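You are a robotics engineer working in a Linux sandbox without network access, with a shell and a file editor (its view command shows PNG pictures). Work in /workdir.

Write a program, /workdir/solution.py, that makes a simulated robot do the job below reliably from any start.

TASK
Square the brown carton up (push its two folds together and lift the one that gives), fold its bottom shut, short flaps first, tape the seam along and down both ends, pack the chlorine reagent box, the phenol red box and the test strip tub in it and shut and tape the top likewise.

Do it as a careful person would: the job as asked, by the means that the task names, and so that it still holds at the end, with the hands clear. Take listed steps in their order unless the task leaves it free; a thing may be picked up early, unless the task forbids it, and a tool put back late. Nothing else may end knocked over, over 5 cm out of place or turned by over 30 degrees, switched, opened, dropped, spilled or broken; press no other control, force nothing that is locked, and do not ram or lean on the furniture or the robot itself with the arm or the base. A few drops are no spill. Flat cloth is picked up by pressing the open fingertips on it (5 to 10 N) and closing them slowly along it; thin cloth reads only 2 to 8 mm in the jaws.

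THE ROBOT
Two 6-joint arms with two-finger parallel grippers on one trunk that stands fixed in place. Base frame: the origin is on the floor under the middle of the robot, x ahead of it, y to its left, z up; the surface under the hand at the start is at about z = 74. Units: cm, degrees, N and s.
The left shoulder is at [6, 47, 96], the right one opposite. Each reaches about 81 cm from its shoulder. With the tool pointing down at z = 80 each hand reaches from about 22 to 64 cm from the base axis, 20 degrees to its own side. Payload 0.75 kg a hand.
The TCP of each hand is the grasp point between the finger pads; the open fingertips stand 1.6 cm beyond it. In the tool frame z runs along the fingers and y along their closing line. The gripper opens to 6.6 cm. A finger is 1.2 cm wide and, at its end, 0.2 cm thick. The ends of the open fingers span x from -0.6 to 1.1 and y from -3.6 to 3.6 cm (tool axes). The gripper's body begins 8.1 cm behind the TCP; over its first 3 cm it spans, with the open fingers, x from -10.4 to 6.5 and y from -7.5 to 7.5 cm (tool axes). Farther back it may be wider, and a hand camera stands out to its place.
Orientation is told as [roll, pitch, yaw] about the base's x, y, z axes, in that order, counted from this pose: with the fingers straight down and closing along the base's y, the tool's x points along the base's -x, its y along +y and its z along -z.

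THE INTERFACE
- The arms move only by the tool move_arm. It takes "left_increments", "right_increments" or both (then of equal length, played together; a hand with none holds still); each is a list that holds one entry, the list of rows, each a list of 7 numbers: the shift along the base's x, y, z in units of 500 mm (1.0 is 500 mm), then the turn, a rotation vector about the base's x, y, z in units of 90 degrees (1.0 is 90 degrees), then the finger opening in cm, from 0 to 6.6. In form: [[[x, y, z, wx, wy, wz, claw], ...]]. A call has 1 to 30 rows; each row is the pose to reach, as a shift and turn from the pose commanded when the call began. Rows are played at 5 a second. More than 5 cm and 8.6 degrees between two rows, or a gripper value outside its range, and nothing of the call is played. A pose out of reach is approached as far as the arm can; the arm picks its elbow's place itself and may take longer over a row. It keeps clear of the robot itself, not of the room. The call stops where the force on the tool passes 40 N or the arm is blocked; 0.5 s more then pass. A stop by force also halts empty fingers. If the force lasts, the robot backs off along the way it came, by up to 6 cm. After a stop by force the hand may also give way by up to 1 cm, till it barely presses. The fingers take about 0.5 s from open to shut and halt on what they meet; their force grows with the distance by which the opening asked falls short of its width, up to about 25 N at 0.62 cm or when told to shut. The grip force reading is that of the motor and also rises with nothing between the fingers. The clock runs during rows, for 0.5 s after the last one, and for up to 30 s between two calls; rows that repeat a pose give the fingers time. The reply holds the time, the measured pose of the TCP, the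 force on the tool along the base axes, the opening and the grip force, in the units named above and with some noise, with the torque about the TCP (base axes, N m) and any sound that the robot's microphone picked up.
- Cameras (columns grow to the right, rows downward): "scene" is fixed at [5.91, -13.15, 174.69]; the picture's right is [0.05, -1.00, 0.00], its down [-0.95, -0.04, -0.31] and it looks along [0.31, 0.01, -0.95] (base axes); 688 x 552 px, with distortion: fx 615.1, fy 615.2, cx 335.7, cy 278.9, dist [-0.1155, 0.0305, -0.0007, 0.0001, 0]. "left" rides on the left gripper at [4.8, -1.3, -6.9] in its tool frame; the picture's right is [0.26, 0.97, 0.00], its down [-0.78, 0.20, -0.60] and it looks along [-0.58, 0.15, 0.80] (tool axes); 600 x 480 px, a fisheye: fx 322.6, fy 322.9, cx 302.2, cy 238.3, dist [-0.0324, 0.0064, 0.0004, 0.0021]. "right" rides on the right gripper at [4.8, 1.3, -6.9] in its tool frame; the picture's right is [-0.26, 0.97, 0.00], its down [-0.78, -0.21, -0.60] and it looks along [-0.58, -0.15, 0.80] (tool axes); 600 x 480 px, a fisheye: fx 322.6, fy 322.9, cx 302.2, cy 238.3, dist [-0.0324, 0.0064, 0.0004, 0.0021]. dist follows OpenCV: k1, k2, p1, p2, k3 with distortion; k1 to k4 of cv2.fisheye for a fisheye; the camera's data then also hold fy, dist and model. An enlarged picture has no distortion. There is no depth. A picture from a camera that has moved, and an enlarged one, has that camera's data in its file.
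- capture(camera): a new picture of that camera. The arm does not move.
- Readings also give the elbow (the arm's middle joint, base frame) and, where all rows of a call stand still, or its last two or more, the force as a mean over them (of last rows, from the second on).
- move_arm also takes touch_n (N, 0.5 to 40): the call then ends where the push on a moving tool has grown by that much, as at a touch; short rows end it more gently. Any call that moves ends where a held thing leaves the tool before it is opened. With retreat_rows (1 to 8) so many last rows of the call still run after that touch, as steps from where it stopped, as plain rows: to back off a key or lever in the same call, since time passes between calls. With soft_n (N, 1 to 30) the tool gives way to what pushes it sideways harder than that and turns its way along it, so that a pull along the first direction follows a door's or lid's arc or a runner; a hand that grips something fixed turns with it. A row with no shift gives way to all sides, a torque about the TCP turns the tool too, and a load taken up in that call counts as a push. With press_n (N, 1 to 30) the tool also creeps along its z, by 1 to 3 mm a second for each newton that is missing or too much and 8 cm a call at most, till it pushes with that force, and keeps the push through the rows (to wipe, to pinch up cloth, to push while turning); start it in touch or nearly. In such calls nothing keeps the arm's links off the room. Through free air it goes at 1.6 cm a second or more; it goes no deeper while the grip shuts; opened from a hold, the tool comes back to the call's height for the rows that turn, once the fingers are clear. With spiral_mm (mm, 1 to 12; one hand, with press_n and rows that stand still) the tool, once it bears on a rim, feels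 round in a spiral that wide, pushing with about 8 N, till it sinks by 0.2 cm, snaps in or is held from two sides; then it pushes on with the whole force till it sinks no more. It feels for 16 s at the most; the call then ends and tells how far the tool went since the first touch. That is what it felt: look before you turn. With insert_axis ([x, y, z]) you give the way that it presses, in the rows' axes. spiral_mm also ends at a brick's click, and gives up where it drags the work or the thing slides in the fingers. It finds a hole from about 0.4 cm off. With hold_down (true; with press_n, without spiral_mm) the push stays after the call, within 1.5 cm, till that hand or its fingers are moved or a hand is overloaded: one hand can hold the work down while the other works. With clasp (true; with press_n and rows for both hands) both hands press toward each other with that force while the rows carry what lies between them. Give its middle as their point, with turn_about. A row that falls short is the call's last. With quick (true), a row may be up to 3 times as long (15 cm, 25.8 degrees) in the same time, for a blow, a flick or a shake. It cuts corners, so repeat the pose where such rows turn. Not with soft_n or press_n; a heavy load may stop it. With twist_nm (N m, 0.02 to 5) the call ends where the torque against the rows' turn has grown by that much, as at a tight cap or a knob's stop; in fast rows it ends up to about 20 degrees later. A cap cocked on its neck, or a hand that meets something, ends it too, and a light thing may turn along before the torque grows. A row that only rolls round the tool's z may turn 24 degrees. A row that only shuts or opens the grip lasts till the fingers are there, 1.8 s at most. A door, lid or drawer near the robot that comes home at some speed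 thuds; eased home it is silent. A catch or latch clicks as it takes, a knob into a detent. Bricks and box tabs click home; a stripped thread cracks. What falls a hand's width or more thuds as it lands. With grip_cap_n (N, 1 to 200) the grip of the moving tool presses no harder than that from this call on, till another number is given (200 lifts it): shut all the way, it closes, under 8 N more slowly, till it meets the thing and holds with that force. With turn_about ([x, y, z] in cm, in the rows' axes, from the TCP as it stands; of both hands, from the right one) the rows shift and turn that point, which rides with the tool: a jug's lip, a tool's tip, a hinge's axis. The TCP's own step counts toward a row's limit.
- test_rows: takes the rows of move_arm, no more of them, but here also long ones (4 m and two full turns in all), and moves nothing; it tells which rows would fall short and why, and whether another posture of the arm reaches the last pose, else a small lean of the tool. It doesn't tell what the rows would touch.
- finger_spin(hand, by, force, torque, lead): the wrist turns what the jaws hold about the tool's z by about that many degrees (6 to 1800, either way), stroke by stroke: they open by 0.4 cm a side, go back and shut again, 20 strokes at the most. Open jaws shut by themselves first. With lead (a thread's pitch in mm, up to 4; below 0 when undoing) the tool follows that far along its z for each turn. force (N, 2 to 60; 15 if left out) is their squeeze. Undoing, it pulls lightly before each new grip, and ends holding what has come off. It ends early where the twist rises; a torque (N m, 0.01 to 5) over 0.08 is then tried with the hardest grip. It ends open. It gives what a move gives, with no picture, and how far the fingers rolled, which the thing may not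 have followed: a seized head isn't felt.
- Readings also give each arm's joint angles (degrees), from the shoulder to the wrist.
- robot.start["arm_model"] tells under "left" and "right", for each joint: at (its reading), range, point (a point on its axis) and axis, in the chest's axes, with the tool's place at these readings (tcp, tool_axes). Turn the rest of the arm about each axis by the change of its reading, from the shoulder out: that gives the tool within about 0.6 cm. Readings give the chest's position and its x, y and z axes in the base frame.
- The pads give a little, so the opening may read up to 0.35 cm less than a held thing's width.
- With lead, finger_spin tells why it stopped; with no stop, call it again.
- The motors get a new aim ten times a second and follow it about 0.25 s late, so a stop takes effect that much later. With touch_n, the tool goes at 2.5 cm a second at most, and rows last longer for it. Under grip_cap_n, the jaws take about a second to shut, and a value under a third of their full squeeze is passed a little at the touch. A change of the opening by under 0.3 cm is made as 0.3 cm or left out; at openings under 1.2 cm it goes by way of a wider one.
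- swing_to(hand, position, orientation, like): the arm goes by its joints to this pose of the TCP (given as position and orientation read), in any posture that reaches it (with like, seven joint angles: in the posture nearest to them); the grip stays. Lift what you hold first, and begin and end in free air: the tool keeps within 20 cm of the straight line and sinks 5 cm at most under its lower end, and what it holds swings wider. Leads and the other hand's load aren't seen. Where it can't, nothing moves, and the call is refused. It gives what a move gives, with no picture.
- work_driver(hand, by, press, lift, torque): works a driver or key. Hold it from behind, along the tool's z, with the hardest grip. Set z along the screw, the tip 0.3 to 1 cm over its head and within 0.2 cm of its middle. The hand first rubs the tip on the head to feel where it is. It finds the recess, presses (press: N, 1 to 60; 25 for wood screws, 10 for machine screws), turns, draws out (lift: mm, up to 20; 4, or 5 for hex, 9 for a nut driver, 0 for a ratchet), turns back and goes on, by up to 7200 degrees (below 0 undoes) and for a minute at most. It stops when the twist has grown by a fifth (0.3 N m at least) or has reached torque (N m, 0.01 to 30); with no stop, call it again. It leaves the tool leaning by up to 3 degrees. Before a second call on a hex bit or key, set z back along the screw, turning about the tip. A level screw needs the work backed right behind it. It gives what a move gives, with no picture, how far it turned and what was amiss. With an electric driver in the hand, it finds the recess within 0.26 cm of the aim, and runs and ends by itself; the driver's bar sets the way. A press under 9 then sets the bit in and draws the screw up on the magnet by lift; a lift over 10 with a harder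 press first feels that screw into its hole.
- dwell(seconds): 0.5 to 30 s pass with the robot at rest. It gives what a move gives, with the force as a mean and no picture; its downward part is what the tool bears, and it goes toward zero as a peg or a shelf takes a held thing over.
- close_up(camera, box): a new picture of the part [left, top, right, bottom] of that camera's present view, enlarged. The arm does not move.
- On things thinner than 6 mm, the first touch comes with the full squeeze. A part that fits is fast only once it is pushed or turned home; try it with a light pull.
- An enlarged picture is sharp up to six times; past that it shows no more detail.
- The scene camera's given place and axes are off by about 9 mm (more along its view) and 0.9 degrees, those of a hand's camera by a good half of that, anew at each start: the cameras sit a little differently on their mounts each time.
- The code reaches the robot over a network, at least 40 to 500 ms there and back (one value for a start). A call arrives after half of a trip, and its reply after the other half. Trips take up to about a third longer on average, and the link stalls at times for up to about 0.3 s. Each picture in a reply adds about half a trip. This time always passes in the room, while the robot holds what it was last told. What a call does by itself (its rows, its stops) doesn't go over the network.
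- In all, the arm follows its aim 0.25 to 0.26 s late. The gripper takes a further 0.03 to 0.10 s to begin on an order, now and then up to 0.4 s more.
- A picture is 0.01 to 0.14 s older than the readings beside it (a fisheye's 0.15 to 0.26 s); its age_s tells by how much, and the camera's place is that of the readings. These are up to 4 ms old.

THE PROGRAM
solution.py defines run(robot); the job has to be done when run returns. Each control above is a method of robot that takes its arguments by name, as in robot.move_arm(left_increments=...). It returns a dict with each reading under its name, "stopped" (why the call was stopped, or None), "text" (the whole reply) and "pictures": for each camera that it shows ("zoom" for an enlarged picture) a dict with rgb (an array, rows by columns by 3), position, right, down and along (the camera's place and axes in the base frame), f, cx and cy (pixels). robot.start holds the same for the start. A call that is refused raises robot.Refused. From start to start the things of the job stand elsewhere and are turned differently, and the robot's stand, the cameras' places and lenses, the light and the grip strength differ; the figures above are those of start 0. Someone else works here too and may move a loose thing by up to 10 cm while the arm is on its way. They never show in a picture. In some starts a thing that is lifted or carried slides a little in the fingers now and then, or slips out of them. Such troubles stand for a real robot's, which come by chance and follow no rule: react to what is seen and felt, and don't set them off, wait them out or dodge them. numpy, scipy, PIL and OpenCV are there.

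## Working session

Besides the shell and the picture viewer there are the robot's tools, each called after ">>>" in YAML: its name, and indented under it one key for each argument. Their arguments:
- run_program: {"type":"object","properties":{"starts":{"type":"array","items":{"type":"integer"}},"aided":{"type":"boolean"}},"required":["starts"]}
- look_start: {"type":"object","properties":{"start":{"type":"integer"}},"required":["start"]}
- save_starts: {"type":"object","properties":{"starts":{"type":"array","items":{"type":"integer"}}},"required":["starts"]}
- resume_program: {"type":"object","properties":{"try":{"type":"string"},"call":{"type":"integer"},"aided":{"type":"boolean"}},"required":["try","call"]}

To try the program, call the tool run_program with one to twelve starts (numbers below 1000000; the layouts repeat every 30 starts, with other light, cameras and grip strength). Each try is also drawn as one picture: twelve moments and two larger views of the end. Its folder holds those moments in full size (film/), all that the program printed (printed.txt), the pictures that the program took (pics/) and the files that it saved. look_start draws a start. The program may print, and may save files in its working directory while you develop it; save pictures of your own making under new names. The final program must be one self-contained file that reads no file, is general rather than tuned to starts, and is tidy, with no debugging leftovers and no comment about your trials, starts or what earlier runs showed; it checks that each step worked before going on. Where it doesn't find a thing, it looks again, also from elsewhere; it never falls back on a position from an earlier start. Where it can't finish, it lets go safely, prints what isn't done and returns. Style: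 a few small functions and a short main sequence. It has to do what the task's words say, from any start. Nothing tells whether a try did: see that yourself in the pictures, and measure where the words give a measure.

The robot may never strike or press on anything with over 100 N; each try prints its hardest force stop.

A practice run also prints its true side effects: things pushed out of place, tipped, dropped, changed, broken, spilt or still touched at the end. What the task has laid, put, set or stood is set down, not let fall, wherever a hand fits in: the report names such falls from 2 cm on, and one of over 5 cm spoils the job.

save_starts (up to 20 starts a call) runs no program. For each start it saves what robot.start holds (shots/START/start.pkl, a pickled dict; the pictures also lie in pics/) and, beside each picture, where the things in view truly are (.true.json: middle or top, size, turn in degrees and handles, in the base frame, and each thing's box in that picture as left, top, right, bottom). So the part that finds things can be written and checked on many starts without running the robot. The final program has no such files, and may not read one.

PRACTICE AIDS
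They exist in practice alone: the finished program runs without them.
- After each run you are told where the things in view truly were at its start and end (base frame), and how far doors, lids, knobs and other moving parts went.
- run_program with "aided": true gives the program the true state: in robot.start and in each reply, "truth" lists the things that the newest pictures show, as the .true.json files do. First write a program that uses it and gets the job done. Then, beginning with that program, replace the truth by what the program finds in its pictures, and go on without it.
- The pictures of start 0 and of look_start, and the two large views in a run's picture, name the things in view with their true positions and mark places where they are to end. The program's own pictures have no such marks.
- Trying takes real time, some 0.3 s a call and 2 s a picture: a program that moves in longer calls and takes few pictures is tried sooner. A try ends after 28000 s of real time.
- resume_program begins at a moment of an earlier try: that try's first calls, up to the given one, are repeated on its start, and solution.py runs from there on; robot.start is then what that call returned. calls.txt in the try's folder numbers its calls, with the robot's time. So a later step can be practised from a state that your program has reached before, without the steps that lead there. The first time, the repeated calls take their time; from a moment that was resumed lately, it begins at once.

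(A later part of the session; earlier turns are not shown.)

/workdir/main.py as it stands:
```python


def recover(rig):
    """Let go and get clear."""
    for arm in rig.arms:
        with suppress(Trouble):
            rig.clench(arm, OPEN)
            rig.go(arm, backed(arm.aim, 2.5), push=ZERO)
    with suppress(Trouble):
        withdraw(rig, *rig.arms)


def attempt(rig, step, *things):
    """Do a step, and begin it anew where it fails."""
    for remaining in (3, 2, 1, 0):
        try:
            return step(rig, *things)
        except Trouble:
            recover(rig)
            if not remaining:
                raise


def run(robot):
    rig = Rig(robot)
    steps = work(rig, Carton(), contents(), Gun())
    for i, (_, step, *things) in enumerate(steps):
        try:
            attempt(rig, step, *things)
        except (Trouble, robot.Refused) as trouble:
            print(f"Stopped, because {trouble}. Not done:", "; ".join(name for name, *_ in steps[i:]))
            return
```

View /workdir/v/m.jpg

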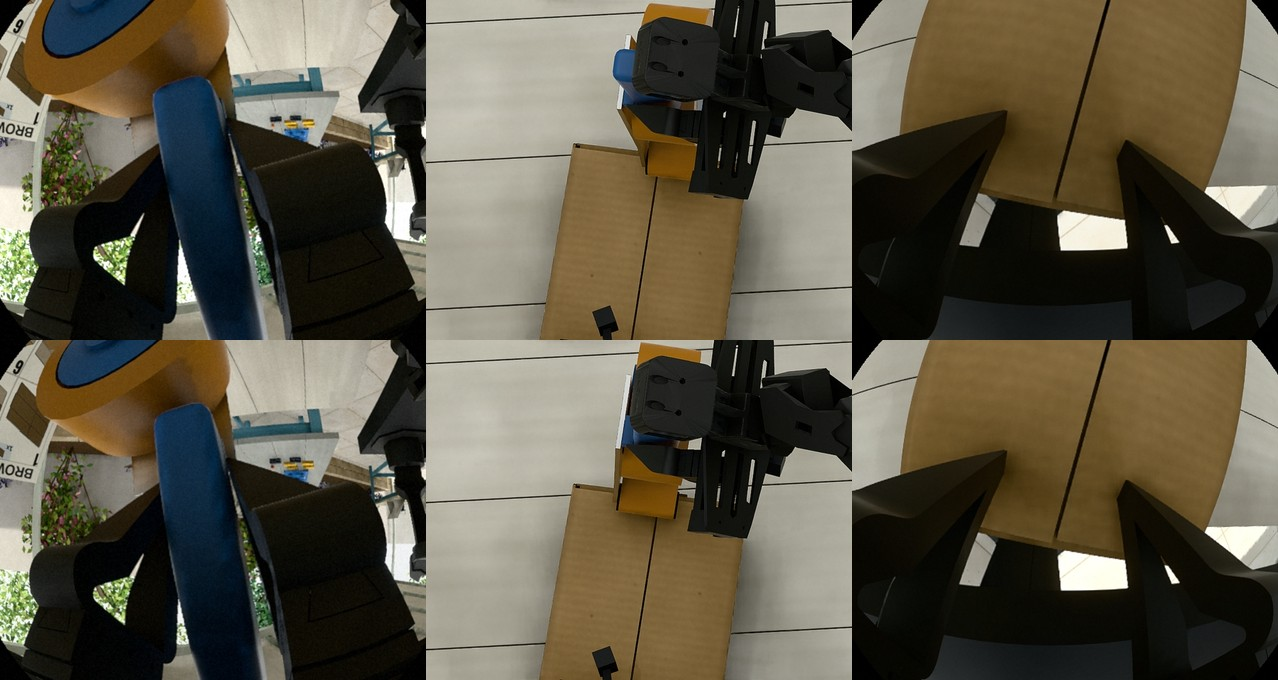

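```bash
cd /workdir; wc -l core.py see.py job.py main.py dbg.py; cat core.py
```

```text
  332 core.py
  340 see.py
  796 job.py
   32 main.py
  143 dbg.py
 1643 total
"""Square a carton up, shut and tape its bottom, pack three things, shut and tape its top.

Lengths are in cm, angles in degrees and forces in N. A pose is (position, axes) in the base frame.
"""
import re
from collections import namedtuple
from contextlib import contextmanager, suppress
from itertools import chain, islice, product, takewhile

import cv2
import numpy as np
from scipy.spatial.transform import Rotation

X, Y, Z = np.eye(3)
ZERO = np.zeros(3)
DOWN = np.diag([-1.0, 1.0, -1.0])
TABLE = 74.0
OPEN = 6.6


class Trouble(Exception):
    """A step did not work."""


# ---------------------------------------------------------------- geometry

def vec(*parts):
    return np.array(parts, float)


def norm(v):
    return np.linalg.norm(v, axis=-1)


def unit(v):
    return np.asarray(v, float) / norm(v)


def cos(angle):
    return np.cos(np.radians(angle))


def sin(angle):
    return np.sin(np.radians(angle))


def wrap(angle, period=360):
    return (angle + period / 2) % period - period / 2


def heading(v):
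    return np.degrees(np.arctan2(v[1], v[0]))


def turn(vector):
    return cv2.Rodrigues(np.radians(vector))[0]


def rot(axis, angle):
    return turn(axis * angle)


def rotvec(R):
    return Rotation.from_matrix(R).as_rotvec(degrees=True)


def point(pose, local):
    return pose[0] + np.asarray(local) @ pose[1].T


def within(pose, local, axes):
    """A pose that is given in the frame of another, in the base frame."""
    return point(pose, local), pose[1] @ axes


def raised(pose, height):
    return pose[0] + Z * height, pose[1]


def backed(pose, distance):
    return point(pose, -Z * distance), pose[1]


def on_table(x, y, yaw):
    return vec(x, y, TABLE), rot(Z, yaw)


def between(a, b, share):
    """The pose that lies this share of the way from a to b."""
    return a[0] + (b[0] - a[0]) * share, turn(rotvec(b[1] @ a[1].T) * share) @ a[1]


def gap(a, b):
    """The distance and the angle between two poses."""
    return norm(b[0] - a[0]), norm(rotvec(b[1] @ a[1].T))


# ---------------------------------------------------------------- arms

UPPER, FORE, HAND, CRANK = 30.58, 30.0, 19.97, 11.24
JOINT_RANGE = np.array([[-170, 170], [-100, 67], [26, 170], [-170, 170], [10, 122], [-170, 170]])
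STIFFNESS = vec(90, 300, 235, 70, 180, 13)  # N m a radian
FLANGE = np.array([[0.0, 0, 1], [0, 1, 0], [-1, 0, 0]])


class Arm:
    """One arm: its kinematics, its readings and the lag of its soft joints. Its poses are those of its tip."""

    def __init__(self, name, reply):
        self.name = name
        self.side = 1 if name == "left" else -1
        self.shoulder = vec(6, 47 * self.side, 96)
        self.errors = np.zeros(15)  # the camera's place and axes, the joints' zeros, the shoulder's place
        self.whites = []  # the table's colour in its camera's pictures
        self.grip = OPEN
        self.tip, self.push = ZERO, ZERO  # the point of the tool that does the work, and the force it is to exert
        self.load_at, self.load = ZERO, ZERO  # the same for a weight that is carried
        self.read(reply)
        self.rebase()

    def read(self, reply):
        R = Rotation.from_euler("xyz", reply[self.name + "_orientation"], degrees=True).as_matrix() @ DOWN
        self.q = self.inverse(vec(*reply[self.name + "_position"]), R)
        self.width = reply[self.name + "_grip_width"]

    def rebase(self):
        """Take the measured pose as the one wanted."""
        self.joints = self.turning_point = self.q
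        self.lagging, self.trim, self.push = vec(0, -0.7, -0.1, 0, 0, 0), np.zeros(6), ZERO
        self.command = self.forward(self.q - self.lag(self.q))

    def forward(self, q):
        R = rot(Z, -self.side * q[0]) @ rot(Y, q[1])
        wrist = self.shoulder + R @ vec(sin(CRANK), 0, cos(CRANK)) * UPPER
        R = R @ rot(Y, q[2] - 90)
        wrist = wrist + R[:, 0] * FORE
        R = R @ rot(X, -self.side * q[3]) @ rot(Y, q[4]) @ rot(X, -self.side * q[5]) @ FLANGE
        return wrist + R[:, 2] * HAND, R

    def inverse(self, p, R):
        """The joints for a pose of the TCP, with the elbow up and the wrist bent forward."""
        d = p - R[:, 2] * HAND - self.shoulder
        reach, span = norm(d[:2]), norm(d)
        bend = np.arccos(np.clip((UPPER ** 2 + span ** 2 - FORE ** 2) / (2 * UPPER * span), -1, 1))
        upper = heading((reach, d[2])) + np.degrees(bend)
        fore = heading((reach - UPPER * cos(upper), d[2] - UPPER * sin(upper)))
        wrist = (rot(Z, heading(d)) @ rot(Y, -fore)).T @ R @ FLANGE.T
        a, b, c = Rotation.from_matrix(wrist).as_euler("XYX", degrees=True)
        s = -self.side
        return vec(s * heading(d), 90 - CRANK - upper, CRANK + upper - fore, s * a, b, s * c)

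    def pose_at(self, q, tip=ZERO):
        """Where this point of the tool truly is at these readings."""
        p, R = self.forward(q + self.errors[6:12])
        return p + self.errors[12:] + R @ tip, R

    def solve(self, pose):
        return self.inverse(point(pose, -self.tip) - self.errors[12:], pose[1]) - self.errors[6:12]

    def reaches(self, *poses):
        return all(((q > JOINT_RANGE[:, 0]) & (q < JOINT_RANGE[:, 1])).all() for q in map(self.solve, poses))

    @property
    def pose(self):
        return self.pose_at(self.q, self.tip)

    @property
    def aim(self):
        return self.pose_at(self.joints, self.tip)

    @property
    def error(self):
        return self.pose[0] - self.aim[0]

    def lag(self, q):
        """How far the joints rest from their command, through gravity and friction."""
        elbow = cos(q[1] + q[2] - 90)
        shoulder = elbow + 1.58 * sin(q[1] + CRANK)
        sag = vec(0, 0.53 * shoulder, 0.38 * elbow, 0, 0, 0)
        friction = vec(0.12, 0.39 * shoulder + 0.09, 0.36 * elbow + 0.1, 0.14, 0.14, 0.14)
        return sag + friction * self.lagging

    def give(self, q, force, at):
        """How far the command must lead the joints for this point of the tool to exert a force."""
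        if not force.any():
            return 0
        points = np.array([self.pose_at(q + step, at)[0] for step in np.eye(7, 6, -1) * 0.1])
        return np.degrees((points[1:] - points[0]) @ force / 100 / np.radians(0.1) / STIFFNESS)

    def lead(self, q):
        """Set the command that brings the joints to these readings, coming from the last ones."""
        moved = np.abs(q - self.turning_point) > 0.06
        self.lagging = np.where(moved, np.sign(self.turning_point - q), self.lagging)
        self.turning_point = np.where(moved, q, self.turning_point)
        self.trim = self.trim * np.exp(-np.abs(q - self.joints) / 15)
        self.joints = q
        strain = self.give(q, self.push, self.tip) + self.give(q, self.load, self.load_at)
        self.command = self.forward(q - self.lag(q) + self.trim + strain)

    def correct(self):
        """Make the next command take up what the joints still lack."""
        lack = self.joints - self.q
        off = np.abs(lack) > 0.08
        same_way = np.sign(lack) == -self.lagging
        self.trim = np.clip(self.trim + np.where(off, np.where(same_way, lack, 0.4 * lack), 0), -2, 2)
        self.lagging = np.where(off, -np.sign(lack), self.lagging)

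    def resync(self):
        """After a long move in free air, put what is amiss down to the reckoning of the command."""
        (p, R), (wanted, axes) = self.forward(self.q), self.forward(self.joints)
        self.command = self.command[0] + p - wanted, R @ axes.T @ self.command[1]


class Rig:
    """The robot: both arms and their cameras."""

    def __init__(self, robot):
        self.robot = robot
        self.left, self.right = self.arms = Arm("left", robot.start), Arm("right", robot.start)
        self.sounds = []

    @property
    def free(self):
        return [arm for arm in self.arms if not arm.load.any()]

    def take(self, reply):
        for arm in self.arms:
            arm.read(reply)
        for line in reply["text"].splitlines():
            self.sounds += re.findall("rip|snap", line) if line.startswith("heard") else []
        hindrance = "a pose is out of reach" if "hand out of reach" in reply["text"] else reply["stopped"]
        if hindrance and "left the tool" not in hindrance:
            for arm in self.arms:
                arm.rebase()
            raise Trouble(hindrance)

    def send(self, arms, commands, **options):
        """Go on from the first of these commands through the others. Something sliding off a finger is no hindrance."""
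        steps = commands[:1]
        for command in commands[1:]:
            legs = list(zip(steps[-1], command))
            parts = int(np.max([gap(*leg) for leg in legs] / vec(4.7, 8.2))) + 1
            steps += [[between(*leg, (k + 1) / parts) for leg in legs] for k in range(parts)]
        while steps[1:]:
            call = {}
            for arm, ((p, R), *poses) in zip(arms, zip(*steps[:31])):
                rows = [[*(to - p) / 50, *rotvec(axes @ R.T) / 90, arm.grip] for to, axes in poses]
                call[arm.name + "_increments"] = [np.array(rows).tolist()]
            reply = self.robot.move_arm(**call, **options)
            self.take(reply)
            if reply["stopped"]:
                row = re.search(r"row (\d+)", reply["stopped"])
                rest = steps[int(row[1]) if row else len(rows):]
                return self.send(arms, [[arm.forward(arm.q) for arm in arms], *rest], **options)
            steps = steps[30:]

    def play(self, tracks, hold=0, push=None, **options):
        """Play rows of joint readings for one or both arms, while their pushes change evenly."""
        n = max(len(rows) for rows in tracks.values())
        pushes = {arm: np.linspace(arm.push, (push or {}).get(arm, arm.push), n + 1)[1:] for arm in tracks}
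        commands = [[arm.command for arm in tracks]]
        for i in range(n):
            for arm, rows in tracks.items():
                arm.push = pushes[arm][i]
                arm.lead(rows[i])
            commands.append([arm.command for arm in tracks])
        self.send(list(tracks), commands + commands[-1:] * hold, **options)

    def move(self, routes, speed=3.0, push=None, **options):
        """Lead the tips together, straight from pose to pose of their routes, by so many cm a row."""
        change = max([norm(force - arm.push) for arm, force in (push or {}).items()], default=0)
        stations = list(zip(*([arm.aim, *route] for arm, route in routes.items())))
        tracks = {arm: [] for arm in routes}
        for starts, ends in zip(stations, stations[1:]):
            distance, angle = np.max([gap(a, b) for a, b in zip(starts, ends)], axis=0)
            n = int(np.ceil(max(0.5, distance / speed, angle / min(6, 4 * speed), change / 2.5 / len(stations[1:]))))
            for arm, a, b in zip(routes, starts, ends):
                tracks[arm] += [arm.solve(between(a, b, (i + 1) / n)) for i in range(n)]
        self.play(tracks, push=push, **options)

    def go(self, arm, *route, push=None, **options):
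        self.move({arm: route or [arm.aim]}, push=None if push is None else {arm: push}, **options)

    def both(self, pose, stations, **options):
        """Move both arms through the poses that pose(arm, *station) gives."""
        self.move({arm: [pose(arm, *station) for station in stations] for arm in self.arms}, **options)

    def shift(self, arm, *steps, **options):
        self.go(arm, *[(arm.aim[0] + step, arm.aim[1]) for step in np.cumsum(steps, axis=0)], **options)

    def swing(self, goals, speed=4.0, hold=1):
        """Take the arms to these poses by turning their joints evenly."""
        ways = {arm: np.linspace(arm.joints, arm.solve(goal), 11) for arm, goal in goals.items()}
        steps = [gap(arm.forward(a), arm.forward(b)) for arm, way in ways.items() for a, b in zip(way, way[1:])]
        n = int(np.ceil(10 * max(0.05, np.max(steps / vec(speed, 1.8 * speed)))))
        self.play({arm: np.linspace(way[0], way[-1], n + 1)[1:] for arm, way in ways.items()}, hold)

    def settle(self, *arms):
        """In free air, bring the measured poses to the wanted ones."""
        for _ in range(3):
            off = [arm for arm in arms if norm(arm.error) > 0.12]
            if not off:
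                return
            for arm in off:
                arm.correct()
            self.move({arm: [arm.aim] for arm in off}, hold=1)

    def bear(self, arm, force, most):
        """Advance the tip along a force till it exerts it."""
        way, start = unit(force), arm.aim[0]
        while (arm.aim[0] - start) @ way < most:
            before = arm.pose[0]
            self.shift(arm, way * max(arm.error @ way + 0.35, 0.15), push=force, hold=2)
            lack = -arm.error @ way
            if lack > (0.25 if (arm.pose[0] - before) @ way < 0.1 else 0.7):
                return self.shift(arm, -way * lack)
        raise Trouble(f"the {arm.name} hand met nothing")

    def clench(self, arm, opening, force=200):
        arm.grip = opening
        self.go(arm, hold=5, grip_cap_n=force)

    def wait(self, seconds):
        self.take(self.robot.dwell(seconds=seconds))

    def listen(self):
        """What the tape was heard to do since the last time: it rips off the roll, and snaps where a strip ends."""
        sounds, self.sounds = self.sounds, []
        return sounds

    def look(self, *arms):
        return [View(self.robot.capture(camera=arm.name)["pictures"][arm.name], arm) for arm in arms]
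```

```bash
cd /workdir; cat see.py
```

```text
# ---------------------------------------------------------------- pictures

CARD, MAGENTA, ORANGE, TEAL, BLUE = (37, 0.075), (-12, 0.08), (33, 0.09), (185, 0.09), (-144, 0.09)  # hue, strength
CORNERS = np.array(list(product((0, 1), repeat=3)), float)
EDGES = np.array([[i, j] for i in range(8) for j in range(i) if np.abs(CORNERS[i] - CORNERS[j]).sum() == 1])
GRID = np.stack(np.meshgrid(np.arange(14, 72, 0.5), np.arange(-85, 50, 0.5), TABLE), -1)[:, :, 0]
MOST_BENT = 100  # no fold of the carton rests at a greater angle
SLIVER = 3.5  # stripes of a silhouette that are narrower than so many pixels do not show

# shape(x) gives a thing's blocks for x = (x, y, yaw, ...); the last `blanks` of them hide its tints.
Model = namedtuple("Model", "shape tints blanks")


def sample(image, pixels):
    """The image's values at an array of pixels (rows x columns x 2)."""
    pixels = pixels.astype(np.float32)
    return cv2.remap(image, pixels[..., 0], pixels[..., 1], cv2.INTER_LINEAR, borderMode=cv2.BORDER_CONSTANT)


def edge_points(blocks):
    ends = blocks[:, EDGES]
    return ends[:, :, :1] + (ends[:, :, 1:] - ends[:, :, :1]) * np.linspace(0, 1, 13)[:, None]


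def silhouette(model, pixels, size):
    mask = np.zeros(size, np.uint8)
    for i, one in enumerate(pixels):
        hull = cv2.convexHull((np.clip(one.reshape(-1, 2), -3000, 3000) * 16).astype(np.int32))
        cv2.fillConvexPoly(mask, hull, 255 * (i < len(pixels) - model.blanks), shift=4)
    return mask


class View:
    """A picture of a hand's camera, and where that sat."""

    def __init__(self, picture, arm):
        self.lens, self.arm, self.q = picture, arm, arm.q
        p, R = arm.forward(self.q)
        self.at = R.T @ (picture["position"] - p)
        self.axes = R.T @ np.column_stack([picture["right"], picture["down"], picture["along"]])
        self.colours = self.balanced(cv2.GaussianBlur(picture["rgb"].astype(np.float32), (0, 0), 0.8))
        self.chroma = self.colours / (self.colours.sum(-1, keepdims=True) + 0.2) @ np.column_stack(
            [unit([2, -1, -1]), unit([0, 1, -1])]).astype(np.float32)
        dark = (self.colours.max(-1) < np.clip(0.5 - 3 * norm(self.chroma), 0.21, 0.33)).astype(np.uint8)
        self.hidden = cv2.dilate(cv2.erode(dark, np.ones((9, 9))), np.ones((15, 15))) > 0
        self.scores = {}

    @property
    def pose(self):
        errors = self.arm.errors
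        return within(self.arm.pose_at(self.q), self.at + errors[:3], turn(errors[3:6]) @ self.axes)

    def project(self, points):
        (p, R), lens, k = self.pose, self.lens, self.lens["dist"]
        x, y, z = np.moveaxis((points - p) @ R, -1, 0)
        r = np.hypot(x, y) + 1e-9
        t = np.minimum(np.arctan2(r, z), 1.5)
        t = t * (1 + k[0] * t ** 2 + k[1] * t ** 4 + k[2] * t ** 6 + k[3] * t ** 8)
        return np.stack([lens["f"] * x / r * t + lens["cx"], lens["fy"] * y / r * t + lens["cy"]], -1)

    def shows(self, pixels):
        return ((pixels >= 3) & (pixels < vec(*self.lens["rgb"].shape[1::-1]) - 4)).all(-1)

    def balanced(self, rgb):
        """Colours as shares of those of the bare table."""
        pixels = self.project(GRID[40:226, 14:88])
        seen = sample(rgb, pixels)[self.shows(pixels)]
        seen = seen[seen.max(1) < 250]
        if len(seen) < 20:
            seen = rgb.reshape(-1, 3)
        self.arm.whites.append(np.median(seen[seen.min(1) >= 0.6 * np.percentile(seen.min(1), 90)], axis=0))
        return rgb / np.median(self.arm.whites[:15], axis=0).astype(np.float32)

    def score(self, tints):
        """Above 0 where the picture has one of these tints, and not a number on the dark robot."""
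        if tints not in self.scores:
            parts = [(self.chroma @ vec(cos(hue), sin(hue)) - strength, self.chroma @ vec(-sin(hue), cos(hue)))
                     for hue, strength in tints]
            score = np.max([along - 2 * np.maximum(np.abs(across) - 0.03, 0) for along, across in parts], axis=0)
            score = cv2.morphologyEx(score.astype(np.float32), cv2.MORPH_CLOSE, np.ones((3, 3)))
            self.scores[tints] = np.where(self.hidden, np.nan, score).astype(np.float32)
        return self.scores[tints]

    def ignore(self, thing):
        """Treat the part of the picture that a thing takes up as hidden."""
        mask = silhouette(thing.model, self.project(edge_points(thing.model.shape(thing.x))), self.hidden.shape)
        self.hidden, self.scores = self.hidden | (cv2.dilate(mask, np.ones((13, 13))) > 0), {}

    def agreement(self, model, points):
        """The tinted area in a silhouette, less the rest of it and what is tinted around it, in square cm."""
        pixels = self.project(points)
        scale = self.lens["f"] / norm(points.mean((0, 1, 2)) - self.pose[0])
        margin = int(scale) + 1
        low = np.maximum(pixels.min((0, 1, 2)).astype(int) - margin, 0)
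        high = np.maximum(pixels.max((0, 1, 2)).astype(int) + margin, 0)
        tinted = np.sign(self.score(model.tints)[low[1]:high[1], low[0]:high[0]])
        if not tinted.size:
            return 0
        mask = silhouette(model, pixels - low, tinted.shape)
        around = cv2.dilate(mask, np.ones((2 * margin, 2 * margin))) > mask
        return (np.nansum(tinted[mask > 0]) - np.sum(tinted[around] > 0)) / scale ** 2

    def match(self, model, points, reach):
        """Of the outline's points: index, normal, way along it to the tint's border, and weight."""
        pixels = self.project(points)
        mask, along = silhouette(model, pixels, self.hidden.shape), np.gradient(pixels, axis=2)
        along[:, :, [0, -1]] = 0
        along, pixels = along.reshape(-1, 2), pixels.reshape(-1, 2)
        normals = along[:, ::-1] * (1, -1) / (norm(along)[:, None] + 1e-9)
        slack = np.hypot(0.7, 30 / norm(points - self.pose[0]).reshape(-1, 1))  # pixels a step: more from near
        sides, wide = (sample(mask, pixels[:, None] + way[:, None] * vec(-1, 1)[:, None]) / 255 @ (1, -1)
                       for way in (normals * 1.5, normals * slack * SLIVER))
        normals *= np.sign(sides)[:, None]
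        steps = np.arange(-reach - 2.5, reach + 3)
        lines = pixels[:, None] + (normals * slack)[:, None] * steps[:, None]
        profile = np.where(self.shows(lines), sample(self.score(model.tints), lines), np.nan)
        seen = (sides * wide > 0.75) & np.isfinite(profile[:, reach + 1:reach + 5]).all(1)
        profile, steps = np.clip(profile[seen], -0.12, 0.15), steps[2:-3] + 0.5
        drop = np.nan_to_num(profile[:, :-3] - profile[:, 3:])
        before, here, after = drop[:, :-2], drop[:, 1:-1], drop[:, 2:]
        border = (here > np.maximum(before, after)) & (here > 0.04) & (profile[:, :-5] > 0)
        ways = np.where(border, steps + (after - before) / np.maximum(4 * here - 2 * (before + after), 1e-6), 1e3)
        way = ways[np.arange(len(ways)), (border * here / (1 + (steps / reach) ** 2)).argmax(1)]
        return np.flatnonzero(seen), (normals / slack)[seen], way, np.minimum(norm(along / slack)[seen] / 5, 1)


def fit(views, model, guess, spread, reaches=(12, 8, 5, 3, 3)):
    """The x near the guess whose outline suits the views best, and the share of it that they bear out."""
    x = np.array(guess, float)
    for reach in reaches:
        points = edge_points(model.shape(x))
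        matches = [view.match(model, points, reach) for view in views]

        def outline(x):
            points = edge_points(model.shape(x)).reshape(-1, 3)
            return np.concatenate([(view.project(points[index]) * normals).sum(1)
                                   for view, (index, normals, *_) in zip(views, matches)])

        here = outline(x)
        slopes = np.column_stack([(outline(x + step) - here) * 100 for step in np.diag(spread) / 100])
        ways, worth = (np.concatenate([match[k] for match in matches]) for k in (2, 3))
        step = np.zeros(len(x))
        for _ in range(6):
            weighted = slopes.T * worth / (1 + ((slopes @ step - ways) / (reach / 3)) ** 2) ** 2 / reach ** 2 * 4
            step = np.linalg.solve(weighted @ slopes + np.eye(len(x)), weighted @ ways - (x - guess) / spread)
        x = x + step * spread
    return x, worth @ (np.abs(ways) < 2.5) / (worth.sum() + 5)


def climb(views, model, x, steps):
    """Go by ever finer steps to the best agreement. Gives it and its x."""
    def agreement(x):
        points = edge_points(model.shape(x))[:, :, ::4]
        return sum(view.agreement(model, points) for view in views)

    best, moves = agreement(x), np.diag(steps)
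    for scale in (1, 0.5, 0.25):
        for _ in range(10):
            last = best
            for move in np.vstack([moves, -moves]) * scale:
                value = agreement(x + move)
                if value > best and ((x + move)[3:] < MOST_BENT).all():
                    x, best = x + move, value
            if best == last:
                break
    return best, x


def patches(view, tints, height, area):
    """The middles of the tinted patches at this height over the table that have about this area."""
    pixels = view.project(GRID + Z * height)
    tinted = (sample(view.score(tints), pixels) > 0) & view.shows(pixels)
    _, _, stats, middles = cv2.connectedComponentsWithStats(tinted.astype(np.uint8))
    sizes = stats[1:, cv2.CC_STAT_AREA] / 4 / area
    return [GRID[0, 0, :2] + middles[1 + i] / 2 for i in np.argsort(np.abs(np.log(sizes)))[:6] if 0.25 < sizes[i] < 5]


# ---------------------------------------------------------------- shapes

LENGTH, WIDTH, FLAP, CARD_THICKNESS = 22.35, 15.35, 7.5, 0.35  # of the carton, between the middles of its walls


def block(origin, a, b, c):
    """The corners of a block, from one of them and its three edges."""
    return origin + CORNERS @ np.array([a, b, c])


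def box(low, high):
    return block(vec(*low), *np.diag(vec(*high) - low))


def drum(x, y, radius, low, high):
    """An upright cylinder, as blocks that cross."""
    bar = box((-radius, -radius * 0.2, low), (radius, radius * 0.2, high))
    return [point((vec(x, y, 0), rot(Z, angle)), bar) for angle in np.arange(0, 180, 22.5)]


def rigid(blocks, *tints, blanks=0):
    return Model(lambda x: point(on_table(*x[:3]), blocks), tints, blanks)


def lying_shape(x):
    """The carton on its front wall, its bottom towards -x and its end walls raised by the angle x[3]."""
    rise = vec(0, -cos(x[3]), abs(sin(x[3]))) * 15.17
    left, right = vec(0, 11.13, 0.175), vec(0, -10.95 - rise[2] / 75, 0.175)
    lift, blocks = Z * CARD_THICKNESS * cos(x[3]), []
    for start, way, hinge in ((left, right - left, 5.1), (left + lift, rise, 4.75),
                              (left + lift + rise, right - left, 5.1), (right, rise, 4.75)):
        across, inset = np.cross(unit(way), X) * CARD_THICKNESS, unit(way) * 0.4
        blocks.append(block(start - across / 2 - X * 5.05, X * 10.1, way, across))
        blocks += [block(start - across / 2 + end * hinge + inset, end * (FLAP + 0.05), way - 2 * inset, across)
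                   for end in (X, -X)]
    return point(on_table(*x[:3]), blocks)


def standing(hinge):
    """The carton upright, its seam along y; x[3:] are the angles of its corners, short flaps and long flaps."""
    def shape(x):
        blocks = [box((-7.75, -11.25, hinge - 10.1), (7.75, 11.25, hinge)), box((-7.8, -10.7, 0), (7.8, 10.7, hinge)),
                  box((-7.2, -11.3, 0.4), (7.2, 11.3, hinge))]
        for out, angle in zip((Y, -Y, X, -X), x[4:]):
            short, along = abs(out[1]), np.cross(Z, out)
            half, span = (LENGTH / 2, WIDTH / 2 - 0.4) if short else (WIDTH / 2, LENGTH / 2 - 0.4)
            way, across = Z * cos(angle) - out * sin(angle), (out * cos(angle) + Z * sin(angle)) * CARD_THICKNESS
            start = out * half + Z * (hinge - 0.4 * short) - along * span - across / 2
            blocks.append(block(start, way * FLAP, along * 2 * span, across))
        return point(on_table(*x[:3]), blocks @ np.array([(sin(x[3]), -cos(x[3]), 0), Y, Z]))
    return Model(shape, (CARD,), 0)


def packet(length, width, height, tint):
    """A box whose top is white but for a stripe."""
    return rigid([box((-length / 2, -width / 2, 0), (length / 2, width / 2, height)),
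                  box((-length / 2, -width / 2, height), (length / 2, 0.08 * width, height))], tint, blanks=1)


class Thing:
    """Something on the table: x is where it was last seen, and spread how far off that may be."""

    proof = 0.6  # the share of its outline that the pictures must bear out
    bounds = (14, -85), (72, 50)  # of the part of the table where it may be

    def __init__(self, name, model, middle, area, yaws, angles=()):
        self.name, self.model, self.middle, self.area, self.yaws = name, model, vec(*middle), area, yaws
        self.x, self.spread = vec(0, 0, 0, *angles), vec(1.5, 1.5, 8, *[12] * len(angles))

    @property
    def pose(self):
        return on_table(*self.x[:3])

    def at(self, local, axes):
        return within(self.pose, local, axes)

    def clears(self, place, room):
        """Whether it keeps out of the rectangle that reaches so far to either side of a place."""
        outline = self.model.shape(self.x)[..., :2].reshape(-1, 2)
        return ((outline.min(0) > place + room) | (outline.max(0) < place - room)).any()

    def stayed(self, views):
        x, support = fit(views, self.model, self.x, np.r_[self.spread[:3], np.ones(len(self.x) - 3)])
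        return support > 0.35 and norm(x[:2] - self.x[:2]) < 1.4

    def guesses(self, views, steps):
        """The poses all over the table that agree best with the views, the best first."""
        places = [place for view in views for place in patches(view, self.model.tints, self.middle[2], self.area)]
        places = [place for i, place in enumerate(places) if all(norm(place - other) > 2 for other in places[:i])
                  and (np.clip(place, *self.bounds) == place).all()]
        starts = [vec(*(place - (rot(Z, yaw) @ self.middle)[:2]), yaw, *self.x[3:])
                  for place, yaw in product(places, self.x[2] + vec(*self.yaws))]
        peaks = [climb(views, self.model, x, steps) for x in [self.x, *starts]]
        return [x for _, x in sorted(peaks, key=lambda peak: -peak[0])[:3]]

    def find(self, views, afresh=False):
        """Look for it where it was, then all over the table. Gives how far it has moved."""
        x, support = fit(views, self.model, self.x, self.spread) if views else (self.x, 0)
        if views and (afresh or support < self.proof + 0.18):
            fits = [fit(views, self.model, guess, self.spread) for guess in self.guesses(views, self.spread)]
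            rival, better = max(fits, key=lambda result: result[1])
            if better > support + (0 if afresh else 0.1):
                x, support = rival, better
        if support < self.proof:
            raise Trouble(f"the {self.name} is not to be seen")
        moved, self.x = norm(x[:2] - self.x[:2]), x
        return moved


class Carton(Thing):
    """The carton. While it lies, it has no hinge height."""

    proof = 0.48

    def __init__(self):
        super().__init__("carton", Model(lying_shape, (CARD,), 0), (0, -7.5, 1), 900, (-30, 0, 30), [2])
        self.hinge, self.taped, self.filled_before = None, False, {}

    def stands(self, x, y, yaw, hinge):
        """Take it to stand here, with the hinges of its upright flaps at this height over the table."""
        super().__init__("carton", standing(hinge), (0, 0, hinge), 700, (-30, 0, 30), [88, 0, 0, 0, 0])
        self.x[:3], self.hinge, self.taped = (x, y, yaw), hinge, False

    def facing(self, local, axes):
        """A pose from the middle of its hinges' plane, with y towards its left wall."""
        return within(raised(on_table(*self.x[:2], wrap(self.x[2], 90)), self.hinge), local, axes)


class Item(Thing):
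    """Something to pack. Without a length it is round."""

    proof, bounds, squeeze = 0.42, ((18, -32), (64, 50)), 10

    def __init__(self, name, tint, width, height, length=None):
        self.round, self.width, self.height, self.length = not length, width, height, length or width
        self.nape = min(height, 4)  # the height at which it is held for packing
        if self.round:
            self.proof = 0.35  # it may have toppled
            super().__init__(name, rigid(drum(0, 0, width / 2, 0, height), tint), (0, 0, height / 2), 28, [0])
        else:
            model = packet(length, width, height, tint)
            super().__init__(name, model, (0, 0.5, height - 0.5), 0.6 * length * width, range(0, 360, 30))

    def stowed(self):
        return min(norm(self.x[:2] - slot) for slot in SLOTS) < 2 and (self.round or abs(wrap(self.x[2], 180)) < 15)


def contents():
    return [Item("chlorine reagent box", MAGENTA, 4.8, 3.4, 9.5), Item("phenol red box", ORANGE, 4.4, 3.0, 7.5),
            Item("test strip tub", TEAL, 4.85, 4.5)]


class Gun(Thing):
    """The tape gun. It lies on its plate, its nose towards x."""

    width, squeeze = 2.2, 200
    home = None  # the pose that it has to be brought back to

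    def __init__(self):
        handle, hub = box((-14.7, -2.75, 1.45), (-1.95, -0.75, 4.25)), drum(3.97, 0.9, 3.5, 5.35, 5.45)
        super().__init__("tape gun", rigid([handle, *hub], BLUE), (3.97, 0.9, 5.4), 40, (-30, 0, 30))
```

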